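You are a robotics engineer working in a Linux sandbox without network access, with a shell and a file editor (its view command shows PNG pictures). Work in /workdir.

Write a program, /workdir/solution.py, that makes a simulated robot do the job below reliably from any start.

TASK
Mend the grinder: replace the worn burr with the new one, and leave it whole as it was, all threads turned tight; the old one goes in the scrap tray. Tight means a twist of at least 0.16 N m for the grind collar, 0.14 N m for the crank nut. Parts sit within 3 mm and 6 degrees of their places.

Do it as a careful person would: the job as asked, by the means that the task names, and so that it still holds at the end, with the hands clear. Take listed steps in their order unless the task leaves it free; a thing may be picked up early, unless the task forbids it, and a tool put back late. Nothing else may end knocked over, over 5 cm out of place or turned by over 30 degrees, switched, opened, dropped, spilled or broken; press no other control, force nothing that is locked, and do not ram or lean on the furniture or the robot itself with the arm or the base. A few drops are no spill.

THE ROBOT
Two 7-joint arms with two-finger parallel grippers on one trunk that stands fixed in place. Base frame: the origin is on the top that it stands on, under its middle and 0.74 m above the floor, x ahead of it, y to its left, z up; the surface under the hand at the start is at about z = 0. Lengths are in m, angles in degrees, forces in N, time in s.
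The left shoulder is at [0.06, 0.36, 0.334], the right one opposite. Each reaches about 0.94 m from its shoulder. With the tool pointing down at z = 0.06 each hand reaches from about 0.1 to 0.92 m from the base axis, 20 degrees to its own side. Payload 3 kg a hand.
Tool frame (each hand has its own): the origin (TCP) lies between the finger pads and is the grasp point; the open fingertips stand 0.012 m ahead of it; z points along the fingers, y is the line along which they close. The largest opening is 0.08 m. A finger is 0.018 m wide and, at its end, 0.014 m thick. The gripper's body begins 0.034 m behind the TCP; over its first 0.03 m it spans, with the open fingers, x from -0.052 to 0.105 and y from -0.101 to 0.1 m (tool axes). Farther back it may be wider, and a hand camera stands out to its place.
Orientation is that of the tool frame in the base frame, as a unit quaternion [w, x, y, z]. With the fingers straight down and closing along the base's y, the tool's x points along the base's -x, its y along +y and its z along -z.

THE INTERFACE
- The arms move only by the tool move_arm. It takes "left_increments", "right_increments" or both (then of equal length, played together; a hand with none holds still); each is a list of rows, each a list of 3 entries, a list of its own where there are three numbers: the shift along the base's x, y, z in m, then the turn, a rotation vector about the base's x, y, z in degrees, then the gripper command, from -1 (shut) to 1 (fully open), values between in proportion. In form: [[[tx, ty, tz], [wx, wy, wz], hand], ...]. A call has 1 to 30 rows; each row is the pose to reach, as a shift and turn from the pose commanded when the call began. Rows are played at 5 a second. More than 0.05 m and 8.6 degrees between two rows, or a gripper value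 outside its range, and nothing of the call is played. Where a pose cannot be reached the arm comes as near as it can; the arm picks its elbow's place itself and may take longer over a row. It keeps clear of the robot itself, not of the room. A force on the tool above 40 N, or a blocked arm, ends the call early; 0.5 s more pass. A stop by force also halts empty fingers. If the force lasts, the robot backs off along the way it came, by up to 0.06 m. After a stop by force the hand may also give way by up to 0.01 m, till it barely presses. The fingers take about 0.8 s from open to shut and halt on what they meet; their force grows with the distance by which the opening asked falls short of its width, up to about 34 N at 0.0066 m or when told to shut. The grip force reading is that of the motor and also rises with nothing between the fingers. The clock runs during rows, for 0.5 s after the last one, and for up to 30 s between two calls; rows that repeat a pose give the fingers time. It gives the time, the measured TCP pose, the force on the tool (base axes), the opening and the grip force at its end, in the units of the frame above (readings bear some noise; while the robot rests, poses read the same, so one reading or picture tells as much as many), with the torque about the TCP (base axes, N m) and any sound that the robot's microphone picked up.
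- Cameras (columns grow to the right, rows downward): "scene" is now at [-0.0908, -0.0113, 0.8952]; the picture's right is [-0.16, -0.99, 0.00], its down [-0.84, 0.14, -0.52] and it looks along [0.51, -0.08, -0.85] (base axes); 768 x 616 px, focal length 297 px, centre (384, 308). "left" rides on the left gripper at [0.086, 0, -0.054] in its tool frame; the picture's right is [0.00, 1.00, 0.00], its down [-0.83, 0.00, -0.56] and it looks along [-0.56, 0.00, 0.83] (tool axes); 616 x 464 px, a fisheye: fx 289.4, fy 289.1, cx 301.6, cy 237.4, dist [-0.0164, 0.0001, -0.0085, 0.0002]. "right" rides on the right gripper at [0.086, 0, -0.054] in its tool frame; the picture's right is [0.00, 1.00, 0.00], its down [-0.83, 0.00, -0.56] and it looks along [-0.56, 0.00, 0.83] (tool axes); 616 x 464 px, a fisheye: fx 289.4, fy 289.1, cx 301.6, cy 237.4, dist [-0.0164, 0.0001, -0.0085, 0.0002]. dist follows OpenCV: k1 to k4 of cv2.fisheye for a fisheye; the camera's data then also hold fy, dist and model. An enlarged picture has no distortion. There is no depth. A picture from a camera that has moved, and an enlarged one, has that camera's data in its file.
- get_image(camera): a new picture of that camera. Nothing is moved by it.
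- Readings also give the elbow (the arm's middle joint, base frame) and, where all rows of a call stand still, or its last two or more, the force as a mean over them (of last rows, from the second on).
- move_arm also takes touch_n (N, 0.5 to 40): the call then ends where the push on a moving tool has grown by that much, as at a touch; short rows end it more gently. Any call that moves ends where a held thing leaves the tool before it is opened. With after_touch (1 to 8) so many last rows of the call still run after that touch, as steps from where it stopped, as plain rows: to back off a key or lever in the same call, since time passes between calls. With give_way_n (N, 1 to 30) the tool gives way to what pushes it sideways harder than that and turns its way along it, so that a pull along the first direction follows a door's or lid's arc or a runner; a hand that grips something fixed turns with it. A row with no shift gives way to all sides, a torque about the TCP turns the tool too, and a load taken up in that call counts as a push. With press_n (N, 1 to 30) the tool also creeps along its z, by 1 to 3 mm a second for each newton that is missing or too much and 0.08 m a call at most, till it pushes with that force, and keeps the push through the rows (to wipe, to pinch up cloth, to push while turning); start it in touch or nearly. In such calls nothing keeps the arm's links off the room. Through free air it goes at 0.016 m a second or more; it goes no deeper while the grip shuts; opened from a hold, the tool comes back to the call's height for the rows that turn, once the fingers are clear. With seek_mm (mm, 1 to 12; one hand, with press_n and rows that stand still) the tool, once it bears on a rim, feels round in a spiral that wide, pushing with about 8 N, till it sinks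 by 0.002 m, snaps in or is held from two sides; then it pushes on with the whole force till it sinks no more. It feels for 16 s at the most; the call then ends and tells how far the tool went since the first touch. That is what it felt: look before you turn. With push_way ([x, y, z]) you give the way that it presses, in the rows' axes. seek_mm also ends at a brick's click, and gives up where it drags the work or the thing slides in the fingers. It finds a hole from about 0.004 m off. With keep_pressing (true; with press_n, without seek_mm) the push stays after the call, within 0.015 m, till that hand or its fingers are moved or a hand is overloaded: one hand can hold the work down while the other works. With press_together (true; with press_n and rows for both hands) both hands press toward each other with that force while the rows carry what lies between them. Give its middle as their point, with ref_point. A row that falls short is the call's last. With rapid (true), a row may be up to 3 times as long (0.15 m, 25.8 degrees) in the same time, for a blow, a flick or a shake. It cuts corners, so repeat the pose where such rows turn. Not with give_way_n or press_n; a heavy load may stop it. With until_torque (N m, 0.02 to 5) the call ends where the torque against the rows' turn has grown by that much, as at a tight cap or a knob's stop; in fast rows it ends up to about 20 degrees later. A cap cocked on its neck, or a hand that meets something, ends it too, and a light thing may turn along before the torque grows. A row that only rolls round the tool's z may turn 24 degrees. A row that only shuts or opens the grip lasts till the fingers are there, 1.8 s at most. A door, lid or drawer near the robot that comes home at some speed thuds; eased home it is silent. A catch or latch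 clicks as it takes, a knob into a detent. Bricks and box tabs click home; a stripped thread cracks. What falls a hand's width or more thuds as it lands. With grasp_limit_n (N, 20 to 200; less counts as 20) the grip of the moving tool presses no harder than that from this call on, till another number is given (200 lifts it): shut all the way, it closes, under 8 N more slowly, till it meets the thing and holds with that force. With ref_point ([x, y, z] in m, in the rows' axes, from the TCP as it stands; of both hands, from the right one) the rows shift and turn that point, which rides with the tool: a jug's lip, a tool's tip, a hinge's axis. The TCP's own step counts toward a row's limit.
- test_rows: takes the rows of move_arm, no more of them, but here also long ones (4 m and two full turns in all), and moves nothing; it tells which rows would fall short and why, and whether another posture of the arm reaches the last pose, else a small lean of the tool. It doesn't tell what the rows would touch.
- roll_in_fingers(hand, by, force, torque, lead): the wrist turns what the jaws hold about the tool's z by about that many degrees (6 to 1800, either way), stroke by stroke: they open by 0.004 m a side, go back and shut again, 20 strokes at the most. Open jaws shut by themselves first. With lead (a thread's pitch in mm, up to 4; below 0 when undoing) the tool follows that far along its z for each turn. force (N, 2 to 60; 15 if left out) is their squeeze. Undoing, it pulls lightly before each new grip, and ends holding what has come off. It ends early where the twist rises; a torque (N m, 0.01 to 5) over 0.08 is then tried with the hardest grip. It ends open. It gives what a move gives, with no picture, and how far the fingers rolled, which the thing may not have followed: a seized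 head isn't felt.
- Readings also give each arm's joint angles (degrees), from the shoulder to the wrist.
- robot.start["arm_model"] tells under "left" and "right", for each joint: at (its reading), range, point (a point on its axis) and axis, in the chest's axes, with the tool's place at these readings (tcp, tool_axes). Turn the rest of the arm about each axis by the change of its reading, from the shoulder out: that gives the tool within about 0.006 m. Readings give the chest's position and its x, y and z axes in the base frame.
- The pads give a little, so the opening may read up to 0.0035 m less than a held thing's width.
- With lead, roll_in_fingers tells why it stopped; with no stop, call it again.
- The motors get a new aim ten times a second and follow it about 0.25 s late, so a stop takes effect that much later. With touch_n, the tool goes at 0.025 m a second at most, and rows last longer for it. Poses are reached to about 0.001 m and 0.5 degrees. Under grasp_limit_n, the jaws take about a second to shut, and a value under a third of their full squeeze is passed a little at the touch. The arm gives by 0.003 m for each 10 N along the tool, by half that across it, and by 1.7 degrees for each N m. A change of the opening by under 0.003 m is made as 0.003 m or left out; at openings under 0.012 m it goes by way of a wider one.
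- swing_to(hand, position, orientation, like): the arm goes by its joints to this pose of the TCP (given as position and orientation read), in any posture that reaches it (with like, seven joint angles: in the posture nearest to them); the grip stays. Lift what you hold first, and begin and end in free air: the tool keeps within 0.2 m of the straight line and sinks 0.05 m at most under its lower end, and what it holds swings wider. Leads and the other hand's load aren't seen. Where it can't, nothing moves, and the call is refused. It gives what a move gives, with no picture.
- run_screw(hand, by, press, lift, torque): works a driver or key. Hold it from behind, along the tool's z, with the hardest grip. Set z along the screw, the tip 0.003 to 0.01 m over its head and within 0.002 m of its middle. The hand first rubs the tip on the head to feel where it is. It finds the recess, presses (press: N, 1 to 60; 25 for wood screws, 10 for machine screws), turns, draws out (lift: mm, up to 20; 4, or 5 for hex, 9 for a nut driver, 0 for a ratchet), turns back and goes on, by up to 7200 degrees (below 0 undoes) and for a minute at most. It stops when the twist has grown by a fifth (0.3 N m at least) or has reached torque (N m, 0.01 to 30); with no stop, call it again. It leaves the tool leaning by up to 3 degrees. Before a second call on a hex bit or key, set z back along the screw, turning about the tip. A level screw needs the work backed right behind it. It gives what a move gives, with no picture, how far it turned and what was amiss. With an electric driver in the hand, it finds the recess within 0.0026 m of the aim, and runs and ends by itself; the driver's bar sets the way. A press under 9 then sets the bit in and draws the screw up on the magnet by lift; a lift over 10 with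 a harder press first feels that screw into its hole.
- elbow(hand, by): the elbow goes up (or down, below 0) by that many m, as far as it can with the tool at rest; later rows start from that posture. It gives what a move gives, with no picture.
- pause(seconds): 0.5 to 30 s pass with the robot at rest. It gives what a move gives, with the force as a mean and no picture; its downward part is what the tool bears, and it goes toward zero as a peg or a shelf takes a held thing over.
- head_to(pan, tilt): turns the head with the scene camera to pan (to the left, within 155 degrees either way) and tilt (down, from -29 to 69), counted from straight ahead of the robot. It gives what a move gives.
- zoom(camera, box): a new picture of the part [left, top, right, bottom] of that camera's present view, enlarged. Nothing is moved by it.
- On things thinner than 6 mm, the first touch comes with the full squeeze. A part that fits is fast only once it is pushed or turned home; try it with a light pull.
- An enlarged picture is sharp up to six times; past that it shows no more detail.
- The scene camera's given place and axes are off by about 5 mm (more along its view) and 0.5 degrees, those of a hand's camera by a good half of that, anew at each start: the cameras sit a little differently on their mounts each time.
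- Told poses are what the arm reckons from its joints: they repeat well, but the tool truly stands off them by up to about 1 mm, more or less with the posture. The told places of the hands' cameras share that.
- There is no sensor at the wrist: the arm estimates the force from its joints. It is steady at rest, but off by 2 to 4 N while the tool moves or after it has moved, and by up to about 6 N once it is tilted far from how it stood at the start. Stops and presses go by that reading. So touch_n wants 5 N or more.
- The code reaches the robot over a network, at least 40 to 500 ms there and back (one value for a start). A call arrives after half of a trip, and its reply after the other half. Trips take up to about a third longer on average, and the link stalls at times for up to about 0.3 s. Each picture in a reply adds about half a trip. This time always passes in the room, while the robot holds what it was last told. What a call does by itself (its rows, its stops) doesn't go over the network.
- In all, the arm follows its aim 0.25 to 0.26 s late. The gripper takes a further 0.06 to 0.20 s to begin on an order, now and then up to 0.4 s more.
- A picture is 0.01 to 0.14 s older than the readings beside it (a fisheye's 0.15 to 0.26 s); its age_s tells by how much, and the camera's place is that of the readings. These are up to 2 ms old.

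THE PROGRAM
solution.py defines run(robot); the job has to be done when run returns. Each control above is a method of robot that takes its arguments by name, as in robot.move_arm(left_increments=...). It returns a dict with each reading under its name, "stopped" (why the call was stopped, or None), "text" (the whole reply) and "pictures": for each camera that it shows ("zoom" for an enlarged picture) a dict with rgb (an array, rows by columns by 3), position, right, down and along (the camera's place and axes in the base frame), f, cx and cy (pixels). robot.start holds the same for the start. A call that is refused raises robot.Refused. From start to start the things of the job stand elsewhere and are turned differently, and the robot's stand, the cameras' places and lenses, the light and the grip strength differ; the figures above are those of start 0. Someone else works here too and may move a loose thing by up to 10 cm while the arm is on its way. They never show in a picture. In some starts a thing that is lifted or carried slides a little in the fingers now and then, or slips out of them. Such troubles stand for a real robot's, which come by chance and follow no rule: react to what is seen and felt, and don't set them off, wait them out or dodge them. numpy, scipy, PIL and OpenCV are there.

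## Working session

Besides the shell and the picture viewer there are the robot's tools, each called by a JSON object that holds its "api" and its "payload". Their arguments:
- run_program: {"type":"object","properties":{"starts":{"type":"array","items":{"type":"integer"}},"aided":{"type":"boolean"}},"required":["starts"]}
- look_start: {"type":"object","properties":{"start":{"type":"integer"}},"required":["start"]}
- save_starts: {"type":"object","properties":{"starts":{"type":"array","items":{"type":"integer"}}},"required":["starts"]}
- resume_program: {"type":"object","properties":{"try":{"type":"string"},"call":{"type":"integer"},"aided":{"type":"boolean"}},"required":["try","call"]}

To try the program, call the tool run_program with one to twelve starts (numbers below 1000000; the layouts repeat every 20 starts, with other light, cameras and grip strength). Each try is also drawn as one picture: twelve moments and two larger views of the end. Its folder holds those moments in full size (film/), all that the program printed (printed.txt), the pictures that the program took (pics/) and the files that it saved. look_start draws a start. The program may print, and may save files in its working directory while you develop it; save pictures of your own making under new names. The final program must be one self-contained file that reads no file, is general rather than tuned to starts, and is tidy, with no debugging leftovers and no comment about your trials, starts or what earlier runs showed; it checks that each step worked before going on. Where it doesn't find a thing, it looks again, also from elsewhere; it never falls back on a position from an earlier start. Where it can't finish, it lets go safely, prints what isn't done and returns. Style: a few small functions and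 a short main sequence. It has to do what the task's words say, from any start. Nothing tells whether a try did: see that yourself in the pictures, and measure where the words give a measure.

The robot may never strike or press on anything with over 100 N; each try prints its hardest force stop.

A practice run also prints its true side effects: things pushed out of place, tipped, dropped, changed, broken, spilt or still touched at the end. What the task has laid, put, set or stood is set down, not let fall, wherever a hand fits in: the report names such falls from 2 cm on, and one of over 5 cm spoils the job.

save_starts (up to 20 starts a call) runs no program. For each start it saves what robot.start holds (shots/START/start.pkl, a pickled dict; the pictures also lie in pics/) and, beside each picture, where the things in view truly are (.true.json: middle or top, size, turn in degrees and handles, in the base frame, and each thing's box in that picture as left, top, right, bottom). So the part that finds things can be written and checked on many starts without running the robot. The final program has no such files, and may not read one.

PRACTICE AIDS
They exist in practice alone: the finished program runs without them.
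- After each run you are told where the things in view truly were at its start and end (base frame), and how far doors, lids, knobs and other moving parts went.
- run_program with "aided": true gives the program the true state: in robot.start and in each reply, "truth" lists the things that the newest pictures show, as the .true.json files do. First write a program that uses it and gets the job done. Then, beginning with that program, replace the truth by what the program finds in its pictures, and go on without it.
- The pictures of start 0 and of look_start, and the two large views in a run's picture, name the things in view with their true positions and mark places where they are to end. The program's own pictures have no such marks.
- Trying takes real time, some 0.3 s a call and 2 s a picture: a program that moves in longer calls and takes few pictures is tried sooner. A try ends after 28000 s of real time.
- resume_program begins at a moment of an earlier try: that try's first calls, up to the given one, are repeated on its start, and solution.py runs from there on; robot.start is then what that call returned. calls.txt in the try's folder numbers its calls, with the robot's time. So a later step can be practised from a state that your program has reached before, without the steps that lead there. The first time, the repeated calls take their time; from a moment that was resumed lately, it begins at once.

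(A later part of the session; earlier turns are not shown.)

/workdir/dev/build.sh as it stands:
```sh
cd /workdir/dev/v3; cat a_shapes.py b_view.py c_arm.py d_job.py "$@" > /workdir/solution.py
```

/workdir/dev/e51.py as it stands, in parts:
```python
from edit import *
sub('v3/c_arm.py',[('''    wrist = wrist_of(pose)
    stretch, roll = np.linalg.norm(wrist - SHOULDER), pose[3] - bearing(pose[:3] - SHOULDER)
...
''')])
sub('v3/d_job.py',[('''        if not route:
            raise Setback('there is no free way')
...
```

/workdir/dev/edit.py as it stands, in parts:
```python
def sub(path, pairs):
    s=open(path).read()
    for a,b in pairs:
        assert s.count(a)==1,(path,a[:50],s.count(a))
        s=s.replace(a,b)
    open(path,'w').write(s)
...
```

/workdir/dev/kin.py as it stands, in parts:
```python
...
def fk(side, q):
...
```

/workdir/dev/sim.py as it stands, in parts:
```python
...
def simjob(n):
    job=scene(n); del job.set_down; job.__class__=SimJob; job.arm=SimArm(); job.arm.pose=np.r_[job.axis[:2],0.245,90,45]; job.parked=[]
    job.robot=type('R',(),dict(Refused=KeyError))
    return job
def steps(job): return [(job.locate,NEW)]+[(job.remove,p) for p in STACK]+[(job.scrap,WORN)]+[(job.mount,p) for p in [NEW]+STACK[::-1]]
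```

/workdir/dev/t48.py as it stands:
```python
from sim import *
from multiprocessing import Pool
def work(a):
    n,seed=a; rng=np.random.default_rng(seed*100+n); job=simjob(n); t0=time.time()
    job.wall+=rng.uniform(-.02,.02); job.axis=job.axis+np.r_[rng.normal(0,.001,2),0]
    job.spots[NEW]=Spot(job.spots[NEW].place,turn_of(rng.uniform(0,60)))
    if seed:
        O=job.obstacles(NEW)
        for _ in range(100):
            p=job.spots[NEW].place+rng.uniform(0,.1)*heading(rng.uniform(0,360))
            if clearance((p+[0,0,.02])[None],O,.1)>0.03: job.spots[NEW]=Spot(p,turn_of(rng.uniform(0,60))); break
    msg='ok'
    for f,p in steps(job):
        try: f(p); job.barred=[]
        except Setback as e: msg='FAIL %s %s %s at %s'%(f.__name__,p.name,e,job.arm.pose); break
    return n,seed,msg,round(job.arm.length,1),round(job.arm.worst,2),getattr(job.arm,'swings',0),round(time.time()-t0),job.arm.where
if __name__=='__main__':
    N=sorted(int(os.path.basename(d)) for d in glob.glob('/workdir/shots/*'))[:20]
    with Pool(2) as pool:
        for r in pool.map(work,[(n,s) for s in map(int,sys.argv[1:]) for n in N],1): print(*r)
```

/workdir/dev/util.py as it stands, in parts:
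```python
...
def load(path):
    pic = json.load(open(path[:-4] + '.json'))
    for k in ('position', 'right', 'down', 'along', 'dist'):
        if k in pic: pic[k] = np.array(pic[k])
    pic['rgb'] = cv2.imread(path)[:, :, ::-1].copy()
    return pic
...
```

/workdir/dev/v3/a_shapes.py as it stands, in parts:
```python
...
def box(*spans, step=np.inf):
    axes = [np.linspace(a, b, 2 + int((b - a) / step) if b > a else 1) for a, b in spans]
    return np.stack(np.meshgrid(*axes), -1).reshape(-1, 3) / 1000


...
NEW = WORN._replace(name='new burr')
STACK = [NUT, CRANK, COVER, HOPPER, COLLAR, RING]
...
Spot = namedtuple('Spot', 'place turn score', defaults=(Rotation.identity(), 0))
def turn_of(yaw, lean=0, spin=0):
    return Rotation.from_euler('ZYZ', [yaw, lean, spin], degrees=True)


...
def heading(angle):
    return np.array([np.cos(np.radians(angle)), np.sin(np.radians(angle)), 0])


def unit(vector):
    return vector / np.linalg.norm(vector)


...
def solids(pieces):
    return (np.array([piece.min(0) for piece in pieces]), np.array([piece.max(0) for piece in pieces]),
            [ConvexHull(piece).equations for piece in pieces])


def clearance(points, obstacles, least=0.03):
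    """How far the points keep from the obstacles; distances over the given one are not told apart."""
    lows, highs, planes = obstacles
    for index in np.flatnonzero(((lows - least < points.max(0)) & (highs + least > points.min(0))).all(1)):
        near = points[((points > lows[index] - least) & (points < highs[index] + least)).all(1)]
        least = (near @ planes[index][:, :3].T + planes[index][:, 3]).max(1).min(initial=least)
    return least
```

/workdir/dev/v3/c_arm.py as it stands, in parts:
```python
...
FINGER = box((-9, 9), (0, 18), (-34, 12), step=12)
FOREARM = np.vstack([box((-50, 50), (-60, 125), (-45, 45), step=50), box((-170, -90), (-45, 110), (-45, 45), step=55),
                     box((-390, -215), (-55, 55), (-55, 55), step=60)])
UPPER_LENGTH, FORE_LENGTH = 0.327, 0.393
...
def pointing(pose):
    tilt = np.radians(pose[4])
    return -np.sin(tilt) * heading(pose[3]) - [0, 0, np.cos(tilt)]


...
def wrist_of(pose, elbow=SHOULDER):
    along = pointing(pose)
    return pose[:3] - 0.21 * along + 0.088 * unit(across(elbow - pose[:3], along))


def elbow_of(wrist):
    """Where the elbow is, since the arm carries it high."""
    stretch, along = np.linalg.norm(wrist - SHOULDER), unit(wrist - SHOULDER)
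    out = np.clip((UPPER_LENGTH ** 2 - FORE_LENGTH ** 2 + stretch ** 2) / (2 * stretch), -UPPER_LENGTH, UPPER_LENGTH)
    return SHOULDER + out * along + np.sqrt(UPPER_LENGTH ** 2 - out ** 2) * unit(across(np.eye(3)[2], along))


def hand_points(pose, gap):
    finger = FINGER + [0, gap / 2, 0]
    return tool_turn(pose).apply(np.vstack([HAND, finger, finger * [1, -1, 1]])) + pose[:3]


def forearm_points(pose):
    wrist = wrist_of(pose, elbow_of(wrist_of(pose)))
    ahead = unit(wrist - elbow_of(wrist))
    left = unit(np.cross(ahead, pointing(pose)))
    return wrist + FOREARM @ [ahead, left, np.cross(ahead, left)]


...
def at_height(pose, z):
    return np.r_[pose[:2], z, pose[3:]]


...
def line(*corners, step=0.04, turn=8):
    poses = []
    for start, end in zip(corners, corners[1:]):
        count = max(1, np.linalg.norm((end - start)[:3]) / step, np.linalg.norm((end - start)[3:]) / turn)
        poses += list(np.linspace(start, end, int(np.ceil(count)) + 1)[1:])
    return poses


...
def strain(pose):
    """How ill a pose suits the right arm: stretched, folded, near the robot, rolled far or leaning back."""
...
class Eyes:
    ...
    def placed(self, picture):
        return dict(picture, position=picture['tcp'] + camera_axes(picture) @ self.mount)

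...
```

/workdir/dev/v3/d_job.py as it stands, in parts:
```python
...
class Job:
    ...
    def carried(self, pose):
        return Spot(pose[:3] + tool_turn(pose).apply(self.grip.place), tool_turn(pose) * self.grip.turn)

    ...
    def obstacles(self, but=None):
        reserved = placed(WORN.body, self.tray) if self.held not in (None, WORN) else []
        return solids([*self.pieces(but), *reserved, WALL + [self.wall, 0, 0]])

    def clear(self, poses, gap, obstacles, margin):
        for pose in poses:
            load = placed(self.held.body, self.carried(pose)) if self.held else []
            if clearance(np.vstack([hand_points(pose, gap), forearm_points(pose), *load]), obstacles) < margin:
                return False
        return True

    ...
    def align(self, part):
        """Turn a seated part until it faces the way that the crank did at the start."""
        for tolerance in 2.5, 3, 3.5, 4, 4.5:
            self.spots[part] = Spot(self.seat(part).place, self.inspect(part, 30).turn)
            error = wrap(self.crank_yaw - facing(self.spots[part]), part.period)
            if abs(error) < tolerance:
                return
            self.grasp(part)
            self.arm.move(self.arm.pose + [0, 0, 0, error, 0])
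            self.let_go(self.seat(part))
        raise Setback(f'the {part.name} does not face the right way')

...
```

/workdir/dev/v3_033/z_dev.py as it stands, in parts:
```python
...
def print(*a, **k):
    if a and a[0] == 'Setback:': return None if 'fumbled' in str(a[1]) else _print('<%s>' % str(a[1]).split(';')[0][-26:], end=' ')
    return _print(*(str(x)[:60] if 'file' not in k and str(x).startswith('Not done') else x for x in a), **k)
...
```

```bash
cd /workdir; grep -c 'leant\|struck\|rammed' runs/03[0-5]_*/log.txt | grep -v ':0'; grep -h "\['the right" runs/03[0-5]_*/log.txt | sed "s/.*\['the right/the right/; s/[0-9].*//" | sort | uniq -c; grep -l 'leant' runs/033_*/* 2>/dev/null | head; grep -n 'choose\|elbow\|swing' runs/035_start304/log.txt | cut -c1-170 | tail -22; cat dev/kin.py; ls runs/035_start304 runs/035_start304/film
```

```text
runs/032_start139/log.txt:2
runs/035_start304/log.txt:4
      6 the right forearm leant on something, up to 
     12 the right tool went since the first touch: [
     18 the right tool went since the first touch: [-
71: 394.5 c208    choose 0.078 0.025 -> [0.2629, -0.3568, 0.03, 20.916, 45.0] [1.3s] 
78: 430.4 c228    choose 0.062 0.025 -> [0.1438, 0.0811, 0.035, 19.2415, 45.0] [1.3s] 
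84: 460.8 c248    choose 0.007 0.012 -> [0.3141, 0.2664, 0.22, -10.0, 45.0] [0.1s] 
87: 469.7 c258    choose 0.036 0.012 -> [0.3152, 0.2642, 0.092, -10.0, 45.0] [0.1s] 
90: 482.8 c269    choose 0.036 0.012 -> [0.3152, 0.2642, 0.153, -10.0, 45.0] [0.1s] 
97: 486.9 c277    choose 0.036 0.012 -> [0.4117, -0.1825, 0.149, 50.0, 45.0] [0.1s] 
103: 497.1 c287    choose 0.036 0.012 -> [0.4118, -0.1822, 0.088, 60.0, 45.0] [0.2s] 
114: 533.3 c316    choose 0.062 0.012 -> [0.1438, 0.0811, 0.075, 20.0, 45.0] [0.1s] 
120: 541.7 c325    choose 0.062 0.012 -> [0.1445, 0.0809, 0.035, 20.0, 45.0] [0.1s] 
126: 569.2 c343    choose 0.078 0.012 -> [0.2629, -0.3568, 0.079, 10.0, 45.0] [0.1s] 
132: 577.0 c352    choose 0.078 0.012 -> [0.262, -0.3571, 0.03, 10.0, 45.0] [0.1s] 
151: 700.2 c394    choose 0.078 0.012 -> [0.3105, -0.1865, 0.087, 50.0, 45.0] [0.1s] 
157: 707.1 c403    choose 0.078 0.012 -> [0.3102, -0.1881, 0.031, 50.0, 45.0] [0.1s] 
165: 743.0 c431    choose 0.077 0.012 -> [0.239, -0.0405, 0.063, 70.0, 25.0] [0.1s] 
171: 749.5 c440    choose 0.077 0.012 -> [0.2396, -0.0397, 0.0205, 80.0, 0.0] [0.1s] 
177: 773.9 c459    choose 0.0435 0.012 -> [0.1914, -0.1622, 0.089, 70.0, 45.0] [0.1s] 
183: 780.8 c468    choose 0.0435 0.012 -> [0.192, -0.1629, 0.0165, 75.4029, 45.0] [0.2s] 
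193: 808.0 c493    choose 0.044 0.012 -> [0.5486, 0.1297, 0.0605, 150.0, 45.0] [0.1s] 
199: 822.3 c504    choose 0.08 0.02 -> [0.55, 0.15, 0.37, 200.0, 20.0] [0.2s] 
209: 831.5 c519    choose 0.044 0.012 -> [0.5474, 0.1295, 0.0605, 130.0, 25.0] [0.1s] 
217: 842.4 c529    choose 0.044 0.012 -> [0.5481, 0.1299, 0.0155, 70.0, 0.0] [0.1s] 
286:1108.5 c722 elbow lowest [0.3249, -0.2102, 0.452, 22.5, 55.6, 26.7, 88.5, -32.2, 43.7, -7.1]
import numpy as np, pickle
from scipy.spatial.transform import Rotation as Rot
from scipy.optimize import least_squares
S = pickle.load(open('/workdir/shots/1/start.pkl', 'rb'))
CH = np.array(S['chest position'])
def down(yaw=0.0, pitch=0.0):
    return Rot.from_euler('z', yaw, degrees=True) * Rot.from_euler('y', 180 + pitch, degrees=True)
def rod(a, t):
    K = np.array([[0,-a[2],a[1]],[a[2],0,-a[0]],[-a[1],a[0],0]])
    return np.eye(3) + np.sin(t)*K + (1-np.cos(t))*K@K
def fk(side, q):
    m = S['arm_model'][side]
    R = np.eye(3); t = np.zeros(3); pts = []; axs = []
    for i in range(7):
        a = np.array(m['axis'][i]); a = a/np.linalg.norm(a); p = np.array(m['point'][i])
        pts.append(R@p + t + CH); axs.append(R@a)
        Ri = rod(a, np.radians(q[i] - m['at'][i]))
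        t = R@(p - Ri@p) + t; R = R@Ri
    return R@np.array(m['tcp']) + t + CH, R@np.array(m['tool_axes']).T, np.array(pts), np.array(axs)
def ik(side, p, Rg, q0, center=0.3, it=150):
    rng = np.array(S['arm_model'][side]['range']); mid = rng.mean(1); half = (rng[:,1]-rng[:,0])/2
    q = np.array(q0, float); Rg = Rg.as_matrix()
    for k in range(it):
        t, R, pts, axs = fk(side, q)
        e = np.r_[p - t, Rot.from_matrix(Rg@R.T).as_rotvec()*0.3]
        J = np.vstack([np.cross(axs, t - pts).T, axs.T*0.3])
        Ji = J.T@np.linalg.inv(J@J.T + 1e-4*np.eye(6))
        u = (q - mid)/half
        dq = Ji@e + (np.eye(7) - Ji@J)@(-center*u**5 - 0.02*np.radians(q)*np.array([0,0,1,0,0,0,0]))*(k < it-10)
        dq = np.clip(dq, -0.2, 0.2)
        q = np.clip(q + np.degrees(dq), rng[:,0], rng[:,1])
    return q, np.linalg.norm(e), np.min(np.minimum(q - rng[:,0], rng[:,1] - q)), pts
if __name__ == '__main__':
    np.set_printoptions(precision=2, suppress=True, linewidth=200)
    for c in ([0.27,0.05],[0.42,-0.1],[0.27,-0.1]):
      for side, yaws in (('left', range(-90, -300, -30)), ('right', range(60, 290, 30))):
        q = S['arm_model'][side]['at']
        q,_,_,_ = ik(side, np.array(c+[0.2]), down(yaws[0], 0), q)
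        for y in yaws:
            q, e, mg, pts = ik(side, np.array(c+[0.106]), down(y, 45), q)
            print(c, side, y, q.round(0), 'err %.3f margin %.0f' % (e, mg), 'elbow', pts[3], 'wrist', pts[5])
runs/035_start304:
calls.txt
elbow.npy
film
film.png
kept.pkl
log.txt
pics
printed.txt
solution.py

runs/035_start304/film:
00_0s.png
01_33s.png
02_81s.png
03_123s.png
04_175s.png
05_247s.png
06_391s.png
07_538s.png
08_670s.png
09_783s.png
10_965s.png
11_1109s.png
```

```bash
cd /workdir; grep -n -B4 'leant' runs/032_start139/log.txt | cut -c1-200 | grep -v ' pic '; cd dev; cat > t56.py <<'EOF'
from fake import *
e=np.load('/workdir/runs/035_start304/elbow.npy')
axis=np.array([0.3706,0.0496,0]); 
parts={p:placed(p.body,Spot(axis+[0,0,p.seat],turn_of(-90))) for p in STACK[1:]}
for i,r in enumerate(e):
    t,R,pts,ax=kin.fk('right',r[3:])
    if np.linalg.norm(t-[0.5484,0.1364,0.0685])<0.015 and i>300 and t[2]>0.064:
        pose=np.r_[t,np.degrees(np.arctan2(-R[0,1],R[1,1]))%360,np.degrees(np.arctan2(R[2,0],-R[2,2]))]
        w=wrist_of(pose,elbow_of(wrist_of(pose)))
        print(i,pose,'q',r[3:],'elbow',r[:3],'model',elbow_of(w),'wrist',pts[5],'model',w)
        F=forearm_points(pose)
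        print('   ',{p.name:round(clearance(F,solids(s),0.2),3) for p,s in parts.items()})
pose=np.array([0.5486, 0.1297, 0.0605, 150.0, 45.0]); F=forearm_points(pose)
print({p.name:round(clearance(F,solids(s),0.2),3) for p,s in parts.items()}, len(F), strain(pose))
w=wrist_of(pose,elbow_of(wrist_of(pose))); ahead=unit(w-elbow_of(w)); left=unit(np.cross(ahead,pointing(pose))); B=np.array([ahead,left,np.cross(ahead,left)])
np.set_printoptions(precision=3)
print(B); print('knob',B@(axis+[0,-0.077,0.213]-w),'post',B@(axis+[0,0,0.19]-w),'cover',B@(axis+[0,0,0.163]-w))
EOF
python t56.py
```

```text
424-1369.5 c880    confirm crank nut Spot([476.3 -47.3   0. ] ypr[0. 0. 0.] 0.61) -> Spot([476.6 -48.    0. ] ypr[0. 0. 0.] 0.57) [0.2s] 
425-1369.5 c880 >> grasp crank nut
426-1369.5 c882    choose 0.044 0.012 -> [0.4766, -0.048, 0.0155, 60.0, 0.0] [0.1s] 
427-1380.5 c888      move {'touch_n': 10}  [] [ 0.4769 -0.048   0.0155] [ 0.  -0.2  2. ] Tz 0.31 gap 0.0432
428:1382.2 c889      move {}  ['the right forearm leant on something, up to 5 N'] [ 0.4771 -0.0478  0.0155] [ 0.  -0.2  2.2] Tz 0.29 gap 0.0237
429:1383.5 c890      move {}  ['the right forearm leant on something, up to 9 N'] [ 0.4762 -0.048   0.0653] [0.7 0.  0. ] Tz 0.12 gap 0.0237
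353 [  0.55   0.14   0.07 150.22  44.89] q [ 33.7  51.5  26.1  90.  -78.3  66.1 -48.4] elbow [ 0.28 -0.17  0.47] model [ 0.23 -0.12  0.49] wrist [0.42 0.13 0.25] model [0.4  0.13 0.24]
    {'crank': np.float64(0.02), 'hopper cover': np.float64(0.02), 'hopper': np.float64(0.02), 'grind collar': np.float64(0.029), 'grinding ring': np.float64(0.037)}
354 [  0.55   0.14   0.07 150.39  44.88] q [ 33.7  51.3  26.1  90.2 -78.4  65.9 -48.3] elbow [ 0.28 -0.17  0.47] model [ 0.23 -0.12  0.49] wrist [0.42 0.13 0.26] model [0.4  0.13 0.24]
    {'crank': np.float64(0.02), 'hopper cover': np.float64(0.02), 'hopper': np.float64(0.02), 'grind collar': np.float64(0.03), 'grinding ring': np.float64(0.037)}
355 [  0.55   0.14   0.07 150.11  44.92] q [ 33.8  51.7  25.9  89.6 -77.9  66.4 -49.1] elbow [ 0.28 -0.17  0.47] model [ 0.23 -0.12  0.49] wrist [0.42 0.13 0.25] model [0.4  0.13 0.24]
    {'crank': np.float64(0.018), 'hopper cover': np.float64(0.019), 'hopper': np.float64(0.019), 'grind collar': np.float64(0.028), 'grinding ring': np.float64(0.035)}
356 [  0.55   0.14   0.07 150.24  44.95] q [ 33.9  51.6  25.9  89.7 -77.9  66.4 -49.1] elbow [ 0.28 -0.17  0.47] model [ 0.23 -0.12  0.49] wrist [0.42 0.13 0.25] model [0.4  0.13 0.24]
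    {'crank': np.float64(0.019), 'hopper cover': np.float64(0.019), 'hopper': np.float64(0.019), 'grind collar': np.float64(0.028), 'grinding ring': np.float64(0.036)}
357 [  0.55   0.14   0.07 150.35  44.7 ] q [ 33.8  51.5  25.9  89.9 -77.9  66.  -49. ] elbow [ 0.28 -0.17  0.47] model [ 0.23 -0.12  0.49] wrist [0.42 0.13 0.25] model [0.4  0.13 0.24]
    {'crank': np.float64(0.019), 'hopper cover': np.float64(0.019), 'hopper': np.float64(0.019), 'grind collar': np.float64(0.028), 'grinding ring': np.float64(0.036)}
358 [  0.55   0.14   0.07 150.42  44.7 ] q [ 33.8  51.5  25.9  89.9 -77.9  66.  -49.1] elbow [ 0.28 -0.17  0.47] model [ 0.23 -0.12  0.49] wrist [0.42 0.13 0.25] model [0.4  0.13 0.24]
    {'crank': np.float64(0.018), 'hopper cover': np.float64(0.019), 'hopper': np.float64(0.018), 'grind collar': np.float64(0.028), 'grinding ring': np.float64(0.036)}
370 [  0.55   0.13   0.07 129.95  24.91] q [ 30.3  52.   26.   84.8 -52.4  63.  -50.2] elbow [ 0.3  -0.18  0.47] model [ 0.24 -0.13  0.49] wrist [0.47 0.11 0.28] model [0.45 0.12 0.27]
    {'crank': np.float64(0.047), 'hopper cover': np.float64(0.053), 'hopper': np.float64(0.05), 'grind collar': np.float64(0.07), 'grinding ring': np.float64(0.078)}
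371 [ 0.55  0.13  0.07 69.73 -0.12] q [ 20.6  50.2  29.2  90.8 -30.5  47.1  -7.6] elbow [ 0.32 -0.22  0.48] model [ 0.26 -0.16  0.5 ] wrist [0.51 0.05 0.27] model [0.49 0.07 0.28]
    {'crank': np.float64(0.064), 'hopper cover': np.float64(0.066), 'hopper': np.float64(0.077), 'grind collar': np.float64(0.092), 'grinding ring': np.float64(0.104)}
372 [ 0.55  0.13  0.07 69.96 -0.09] q [ 20.6  50.2  29.2  90.7 -30.6  47.2  -7.8] elbow [ 0.32 -0.22  0.48] model [ 0.26 -0.16  0.5 ] wrist [0.51 0.05 0.27] model [0.49 0.07 0.28]
    {'crank': np.float64(0.064), 'hopper cover': np.float64(0.066), 'hopper': np.float64(0.077), 'grind collar': np.float64(0.092), 'grinding ring': np.float64(0.104)}
373 [ 0.55  0.13  0.07 69.83 -0.09] q [ 20.5  50.1  29.2  90.8 -30.5  47.2  -7.8] elbow [ 0.32 -0.22  0.48] model [ 0.26 -0.16  0.5 ] wrist [0.51 0.05 0.27] model [0.49 0.07 0.28]
    {'crank': np.float64(0.065), 'hopper cover': np.float64(0.067), 'hopper': np.float64(0.078), 'grind collar': np.float64(0.093), 'grinding ring': np.float64(0.105)}
376 [ 0.55  0.13  0.07 70.4  -0.1 ] q [ 20.9  49.9  28.9  90.9 -30.1  47.1  -8.4] elbow [ 0.32 -0.22  0.48] model [ 0.26 -0.16  0.5 ] wrist [0.51 0.05 0.27] model [0.49 0.07 0.28]
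    {'crank': np.float64(0.065), 'hopper cover': np.float64(0.067), 'hopper': np.float64(0.078), 'grind collar': np.float64(0.093), 'grinding ring': np.float64(0.105)}
{'crank': np.float64(0.013), 'hopper cover': np.float64(0.012), 'hopper': np.float64(0.012), 'grind collar': np.float64(0.023), 'grinding ring': np.float64(0.03)} 132 0.05945490367818381
[[ 0.448  0.627 -0.637]
 [-0.774 -0.085 -0.628]
 [-0.448  0.774  0.447]]
knob [-0.094  0.053 -0.111] post [-0.031  0.061 -0.062] cover [-0.014  0.078 -0.074]
```

```bash
cd /workdir/dev; cat > e52.py <<'EOF'
from edit import *
sub('v3/d_job.py',[('''        for pose in poses:
            load = placed(self.held.body, self.carried(pose)) if self.held else []
            if clearance(np.vstack([hand_points(pose, gap), forearm_points(pose), *load]), obstacles) < margin:
                return False
''','''        """The forearm gets a wider margin than the hand, since the arm picks its elbow's place itself."""
        wider = min(4 * margin, 0.04)
        for pose in poses:
            load = placed(self.held.body, self.carried(pose)) if self.held else []
            if (clearance(np.vstack([hand_points(pose, gap), *load]), obstacles) < margin
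                    or clearance(forearm_points(pose), obstacles, wider) < wider):
                return False
'''),
('''        for tolerance in 2.5, 3, 3.5, 4, 4.5:
''','''        for tolerance, play in (2.5, 0), (3, 1.5), (3.5, 3), (4, 4.5), (4.5, 6):
'''),
('''[0, 0, 0, error, 0])''','''[0, 0, 0, error + np.sign(error) * play, 0])''')])
sub('v3/c_arm.py',[('''FOREARM = np.vstack([box((-50, 50), (-60, 125), (-45, 45), step=50), box((-170, -90), (-45, 110), (-45, 45), step=55),
                     box((-390, -215), (-55, 55), (-55, 55), step=60)])''','''FOREARM = np.vstack([box((-50, 50), (-60, 125), (-45, 45), step=32), box((-180, -80), (-45, 110), (-45, 45), step=35),
                     box((-390, -215), (-55, 55), (-55, 55), step=60)])''')])
EOF
cat > t57.py <<'EOF'
from sim import *
from multiprocessing import Pool
FINE=np.vstack([box((-50, 50), (-60, 125), (-45, 45), step=15), box((-200, -50), (-45, 110), (-45, 45), step=15),box((-390, -215), (-55, 55), (-55, 55), step=30)])
def fine(pose):
    wrist = wrist_of(pose, elbow_of(wrist_of(pose))); ahead = unit(wrist - elbow_of(wrist)); left = unit(np.cross(ahead, pointing(pose)))
    return wrist + FINE @ [ahead, left, np.cross(ahead, left)]
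def work(a):
    n,seed=a; rng=np.random.default_rng(seed*100+n); job=simjob(n); t0=time.time()
    job.wall+=rng.uniform(-.02,.02); job.axis=job.axis+np.r_[rng.normal(0,.001,2),0]
    job.spots[NEW]=Spot(job.spots[NEW].place,turn_of(rng.uniform(0,60)))
    if seed:
        O=job.obstacles(NEW)
        for _ in range(100):
            p=job.spots[NEW].place+rng.uniform(0,.1)*heading(rng.uniform(0,360))
            if clearance((p+[0,0,.02])[None],O,.1)>0.03: job.spots[NEW]=Spot(p,turn_of(rng.uniform(0,60))); break
    near=[9,None]; mv=job.arm.move; fe=job.arm.feel
    def note(pose):
        O=job.obstacles()
        for p in line(job.arm.pose,pose):
            c=clearance(fine(p),O,.06)
            if c<near[0]: near[:]=c,np.round(p,2).tolist()
    def move(pose,gap=None,step=0): note(pose); mv(pose,gap)
    def feel(z,*a,**k): note(at_height(job.arm.pose,z)); return fe(z)
    job.arm.move=move; job.arm.feel=feel
    msg='ok'
    for f,p in steps(job):
        try: f(p); job.barred=[]
        except Setback as e: msg='FAIL %s %s %s at %s'%(f.__name__,p.name,e,job.arm.pose); break
    return n,seed,msg,round(job.arm.length,1),round(job.arm.worst,1),'%ds'%(time.time()-t0),'%.3f'%near[0],near[1],' '.join('%d,%d,%d'%tuple(p) for p in job.parked)
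if __name__=='__main__':
    N=sorted(int(os.path.basename(d)) for d in glob.glob('/workdir/shots/*'))[:20]
    with Pool(2) as pool:
        for r in pool.map(work,[(n,s) for s in map(int,sys.argv[1:]) for n in N],1): print(*r)
EOF
python t57.py 0 > /tmp/before.txt; python e52.py; python t57.py 0 > /tmp/after.txt; cut -c1-70 /tmp/before.txt; echo; cat /tmp/after.txt
```

```text
0 0 ok 13.1 0.9 14s 0.037 [0.55, -0.02, 0.02, 60.0, 0.0] 549,-16,55 47
1 0 ok 13.6 0.3 14s 0.043 [0.33, -0.28, 0.02, 55.53, 45.0] 239,130,90 
2 0 ok 13.0 0.3 15s 0.026 [0.55, 0.06, 0.02, 60.0, 0.0] 239,130,90 215
3 0 ok 14.6 0.2 13s 0.015 [0.6, 0.03, 0.03, 130.0, 45.0] 501,-41,56 16
4 0 ok 14.0 0.2 15s 0.022 [0.55, 0.13, 0.06, 140.0, 25.0] 549,130,65 1
5 0 ok 12.5 0.9 15s 0.036 [0.6, -0.06, 0.06, 100.0, 45.0] 239,32,85 52
6 0 ok 16.4 0.4 14s 0.027 [0.55, 0.11, 0.07, 133.33, 41.25] 549,105,64
7 0 ok 16.7 0.3 14s 0.013 [0.29, -0.6, 0.04, -30.0, 45.0] 430,81,90 54
8 0 ok 12.5 1.6 14s 0.023 [0.6, -0.06, 0.02, 50.0, 0.0] 334,57,77 215,
9 0 ok 13.9 0.4 13s 0.042 [0.26, 0.08, 0.02, 90.0, 0.0] 263,81,85 287,
10 0 ok 17.3 0.4 15s 0.019 [0.48, 0.15, 0.06, 140.0, 45.0] 477,154,91 
11 0 ok 13.8 0.5 14s 0.029 [0.48, -0.04, 0.02, 60.0, 0.0] 453,32,65 26
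12 0 ok 12.6 0.8 14s 0.031 [0.6, 0.03, 0.02, 60.0, 0.0] 596,32,56 215,
13 0 ok 14.2 0.3 15s 0.030 [0.6, -0.11, 0.03, 80.0, 45.0] 263,105,86 2
14 0 ok 12.9 0.2 14s 0.029 [0.62, -0.04, 0.03, 110.0, 45.0] 525,-16,56
15 0 ok 13.0 0.6 13s 0.030 [0.45, -0.04, 0.02, 60.0, 0.0] 453,-41,59 4
16 0 ok 16.5 0.5 15s 0.029 [0.5, 0.11, 0.02, 70.0, 0.0] 406,130,75 477
17 0 ok 13.6 1.6 14s 0.058 [0.29, -0.33, 0.06, 26.93, 45.0] 310,57,79 
18 0 ok 15.7 0.4 15s 0.022 [0.43, 0.08, 0.02, 80.0, 0.0] 430,81,90 549
19 0 ok 17.2 1.7 15s 0.029 [0.5, -0.04, 0.02, 60.0, 0.0] 501,-41,56 57

0 0 ok 13.1 0.9 14s 0.037 [0.55, -0.02, 0.02, 60.0, 0.0] 549,-16,55 477,32,83 477,130,70 144,-186,64 310,-430,44 596,57,138 287,90,70
1 0 ok 13.6 0.3 14s 0.043 [0.33, -0.28, 0.02, 55.53, 45.0] 239,130,90 334,-284,56 382,-162,72 144,57,19 215,227,-5 168,-138,64 441,250,170
2 0 ok 13.1 0.3 15s 0.048 [0.14, 0.06, 0.05, 18.63, 45.0] 239,130,90 215,-211,84 334,203,84 310,-308,32 144,57,19 168,-138,64 527,251,160
3 0 ok 15.4 0.2 12s 0.032 [0.29, -0.28, 0.09, 30.0, 45.0] 525,-41,55 168,32,55 215,154,113 549,-162,82 215,-503,-63 168,-600,-46 402,139,160
4 0 ok 14.1 0.2 14s 0.035 [0.41, -0.18, 0.09, 60.0, 45.0] 215,-16,46 191,-162,76 334,-114,102 144,-65,-6 263,-332,8 263,-211,96 314,265,-10
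5 0 ok 12.5 0.9 14s 0.036 [0.6, -0.06, 0.06, 100.0, 45.0] 239,32,85 525,-114,48 596,-65,49 310,-381,15 144,-186,64 239,105,49 448,116,120
6 0 ok 16.1 0.4 12s 0.039 [0.5, 0.08, 0.02, 70.0, 0.0] 501,81,125 215,-527,-27 215,178,154 263,-308,54 310,-551,-57 120,105,3 365,181,-10
7 0 ok 15.4 0.3 12s 0.035 [0.22, 0.13, 0.02, 90.0, 0.0] 501,81,65 239,-503,-39 215,130,72 501,-41,76 168,-576,-43 549,154,146 355,250,-20
8 0 ok 12.6 1.6 13s 0.036 [0.33, 0.06, 0.02, 80.0, 0.0] 334,57,77 215,-41,84 620,-16,52 239,57,67 263,-332,28 406,81,152 543,210,160
9 0 ok 13.9 0.4 12s 0.042 [0.26, 0.08, 0.02, 90.0, 0.0] 263,81,85 287,154,26 215,-16,26 239,-259,9 263,251,-8 239,-454,-28 505,149,140
10 0 ok 18.8 0.4 14s 0.034 [0.36, 0.06, 0.11, 30.0, 45.0] 453,178,114 287,-405,-51 382,-551,-11 263,-235,92 239,-503,-19 287,-600,-27 371,292,-20
11 0 ok 13.7 0.5 12s 0.040 [0.43, 0.08, 0.02, 70.0, 0.0] 430,81,70 477,-41,77 525,57,62 310,-308,72 144,154,1 215,-527,-27 322,268,-10
12 0 ok 12.7 0.8 12s 0.037 [0.62, 0.03, 0.02, 60.0, 0.0] 620,32,55 215,-16,86 406,-211,63 263,-259,26 572,105,142 191,81,33 368,233,-20
13 0 ok 15.8 0.3 14s 0.033 [0.26, 0.11, 0.02, 90.0, 0.0] 263,105,86 263,203,10 215,32,88 215,-527,-47 120,-600,-96 120,81,22 450,61,90 168,-41,51
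14 0 ok 15.4 0.3 12s 0.041 [0.24, 0.15, 0.02, 90.0, 0.0] 239,154,91 549,-89,69 572,8,56 191,227,-3 191,-527,-32 239,-600,-53 446,170,160
15 0 ok 12.5 0.6 11s 0.041 [0.43, 0.03, 0.02, 70.0, 0.0] 430,32,67 430,-114,54 501,-41,56 334,57,57 501,105,127 572,-162,121 161,146,0
16 0 ok 16.7 0.5 14s 0.030 [0.34, -0.05, 0.08, 165.0, 0.0] 430,154,74 477,8,81 406,227,80 144,-551,-46 406,81,92 263,-600,-70 199,232,10 334,130,1
17 0 ok 13.6 1.6 13s 0.058 [0.29, -0.33, 0.06, 26.93, 45.0] 310,57,79 215,-41,84 310,154,84 287,-332,27 191,57,52 215,-503,-23 513,117,130
18 0 ok 15.1 0.4 15s 0.039 [0.57, 0.06, 0.03, 120.0, 45.0] 477,105,68 501,-16,78 215,154,93 239,-503,-19 572,57,119 120,81,2 343,283,-10
19 0 ok 15.2 1.7 14s 0.040 [0.57, 0.03, 0.02, 117.45, 45.0] 525,-41,55 572,32,117 477,57,45 239,-478,-33 263,-600,-30 525,-162,63 303,104,70
```

```bash
cd /workdir/dev; python t48.py 1 | cut -c1-120; cat t19.py
```

```text
0 1 ok 14.6 1.16 0 14 [0.2, -0.3, 0.11, 30.0, 45.0]
1 1 ok 13.5 0.26 0 14 [0.43, 0.2, 0.3, 154.0, 45.0]
2 1 ok 13.5 0.25 0 15 [0.53, 0.25, 0.3, 160.0, 45.0]
3 1 ok 15.7 0.19 0 15 [0.32, -0.1, 0.24, 140.0, 45.0]
4 1 ok 14.1 0.21 0 14 [0.31, 0.26, 0.3, -10.0, 45.0]
5 1 ok 12.6 0.92 0 14 [0.37, -0.1, 0.22, 210.0, 0.0]
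6 1 ok 16.1 0.24 0 12 [0.32, -0.05, 0.24, 140.0, 45.0]
7 1 ok 16.7 0.29 0 12 [0.32, -0.05, 0.31, 140.0, 45.0]
8 1 ok 12.4 1.6 0 14 [0.42, -0.1, 0.22, 210.0, 0.0]
9 1 ok 13.8 0.17 0 12 [0.3, 0.16, 0.24, 38.49, 45.0]
10 1 ok 19.1 0.38 0 15 [0.27, 0.05, 0.24, 140.0, 45.0]
11 1 ok 15.5 0.46 0 13 [0.27, -0.05, 0.24, 140.0, 45.0]
12 1 ok 12.6 0.84 0 13 [0.42, -0.05, 0.22, 210.0, 0.0]
13 1 ok 16.1 0.24 0 14 [0.32, -0.1, 0.34, 140.0, 45.0]
14 1 ok 17.2 0.33 0 13 [0.24, 0.15, 0.07, 60.0, 22.5]
15 1 ok 14.2 0.63 0 12 [0.27, -0.1, 0.2, 90.0, 0.0]
16 1 ok 16.8 0.46 0 13 [0.27, 0.0, 0.24, 140.0, 45.0]
17 1 ok 13.6 1.67 0 13 [0.42, -0.1, 0.22, 210.0, 0.0]
18 1 ok 14.9 0.74 0 13 [0.34, -0.35, 0.15, -80.0, 45.0]
19 1 ok 14.8 0.48 0 12 [0.19, -0.19, 0.18, 100.0, 45.0]
from fake import *
from multiprocessing import Pool
def work(n):
    rng=np.random.default_rng(n); job=scene(n); out=[]
    for part in STACK+[WORN]:
        src=job.spots[part]
        hold(job,part,np.r_[src.place+[0,0,part.hold],90,part.tilt]); job.held=None
        for trial in range(2):
            keep=dict(job.spots); O=job.obstacles()
            while True:
                xy=job.axis+abs(rng.normal(0.1,0.1))*heading(rng.uniform(0,360))
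                s=resting(part,xy,rng.uniform(0,360),part.rests[rng.integers(1,len(part.rests))])
                pts=np.vstack(placed(part.body,s)); pts=np.vstack([pts,(pts+pts.mean(0))/2]); pts[:,2]=np.maximum(pts[:,2],0.002)
                if clearance(pts,O)>-0.001: break
            job.spots[part]=s; job.arm.pose=np.r_[0.38,-0.05,0.37,60,20]; seq=''; t0=time.time(); job.arm.tests=0
            try:
                for i in range(6):
                    job.arm.pose=job.viewpoint(part,job.spots[part])
                    pose,gap=job.best_grip(part); G=list(grips(part,job.spots[part],gap))
                    c=min(c for c,g in G if np.allclose(within_roll(g),pose)); seq+='U' if c==0 else 'G' if c<1 else 'r'
                    if c==0: break
                    hold(job,part,pose); seq+='.'; job.park(); job.spots[part]=settle(part,job.spots[part])
            except Setback:
                seq+='X'; pickle.dump(dict(n=n,part=part.name,spots={p.name:tuple(s) for p,s in job.spots.items()},pose=job.arm.pose,held=bool(job.held),grip=tuple(job.grip),first=tuple(s)),open('/workdir/dev/cases/%d_%s_%d.pkl'%(n,part.name[-5:].strip().replace(' ',''),trial),'wb'))
            out.append((n,part.name,round(lean_of(s)),np.round((xy-job.axis)[:2]*1000),np.round(xy[:2]*1000),seq,round(time.time()-t0,1),job.arm.tests))
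            job.spots=keep; job.held=None
        job.spots[part]=src; hold(job,part,np.r_[src.place+[0,0,part.hold],90,part.tilt])
        if part is not WORN: job.park()
    return out
if __name__=='__main__':
    import collections
    N=sorted(int(os.path.basename(d)) for d in glob.glob('/workdir/shots/*'))[:20]
    with Pool(2) as pool: R=sum(pool.map(work,N[:int(sys.argv[1])],1),[])
    pickle.dump(R,open('t19.pkl','wb'))
    for name in [p.name for p in STACK+[WORN]]:
        print(name,dict(collections.Counter(r[5] for r in R if r[1]==name)))
    print('time',np.percentile([r[6] for r in R],[50,90,100]),'tests',np.percentile([r[7] for r in R],[50,90,100]))
    for r in R:
        if not r[5].endswith('U'): print(*r)
```

```bash
cd /workdir/dev; time python t19.py 12; cd ..; sh dev/build.sh z_dev.py
```

```text
crank nut {'r.G.U': 9, 'G.G.U': 9, 'r.r.G.U': 2, 'X': 2, 'r.G.G.U': 2}
crank {'r.G.U': 11, 'G.G.U': 1, 'G.U': 5, 'G.r.G.U': 2, 'r.G.G.U': 1, 'G.r.r.U': 1, 'r.U': 1, 'r.X': 1, 'G.G.r.U': 1}
hopper cover {'r.G.U': 11, 'G.G.U': 8, 'X': 1, 'r.G.G.U': 4}
hopper {'X': 2, 'r.G.U': 11, 'r.G.G.U': 2, 'G.U': 4, 'G.G.U': 4, 'r.U': 1}
grind collar {'G.G.U': 5, 'r.G.U': 9, 'r.G.G.U': 3, 'G.r.G.U': 1, 'X': 4, 'G.U': 2}
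grinding ring {'G.G.U': 6, 'r.G.U': 15, 'r.G.r.r.r.r.': 1, 'r.G.r.G.U': 1, 'r.G.G.U': 1}
worn burr {'r.G.U': 19, 'G.U': 4, 'X': 1}
time [ 4.3  6.6 15.3] tests [ 16.   47.6 535. ]
0 hopper 63 [-176. -172.] [ 194. -272.] X 4.9 535
1 hopper cover 90 [119. -23.] [489. -23.] X 0.6 5
3 grind collar 180 [-115.  -41.] [ 205. -141.] X 3.2 355
6 hopper 90 [-62. -90.] [ 258. -140.] X 3.4 285
6 grinding ring 180 [175. 103.] [495.  53.] r.G.r.r.r.r. 15.3 60
7 crank nut 180 [ 80. -60.] [ 400. -110.] X 0.8 5
7 grind collar 90 [186. -38.] [506. -88.] X 0.8 19
10 crank nut 180 [ 69. -46.] [339.   4.] X 0.8 5
10 crank 79 [  67. -109.] [337. -59.] r.X 6.3 81
10 grind collar 90 [141. -34.] [411.  16.] X 0.5 5
10 worn burr 94 [137. -31.] [407.  19.] X 0.9 5
11 grind collar 180 [-91. -92.] [ 179. -142.] X 3.6 479
real	7m29.313s
user	14m27.105s
sys	0m0.385s
```

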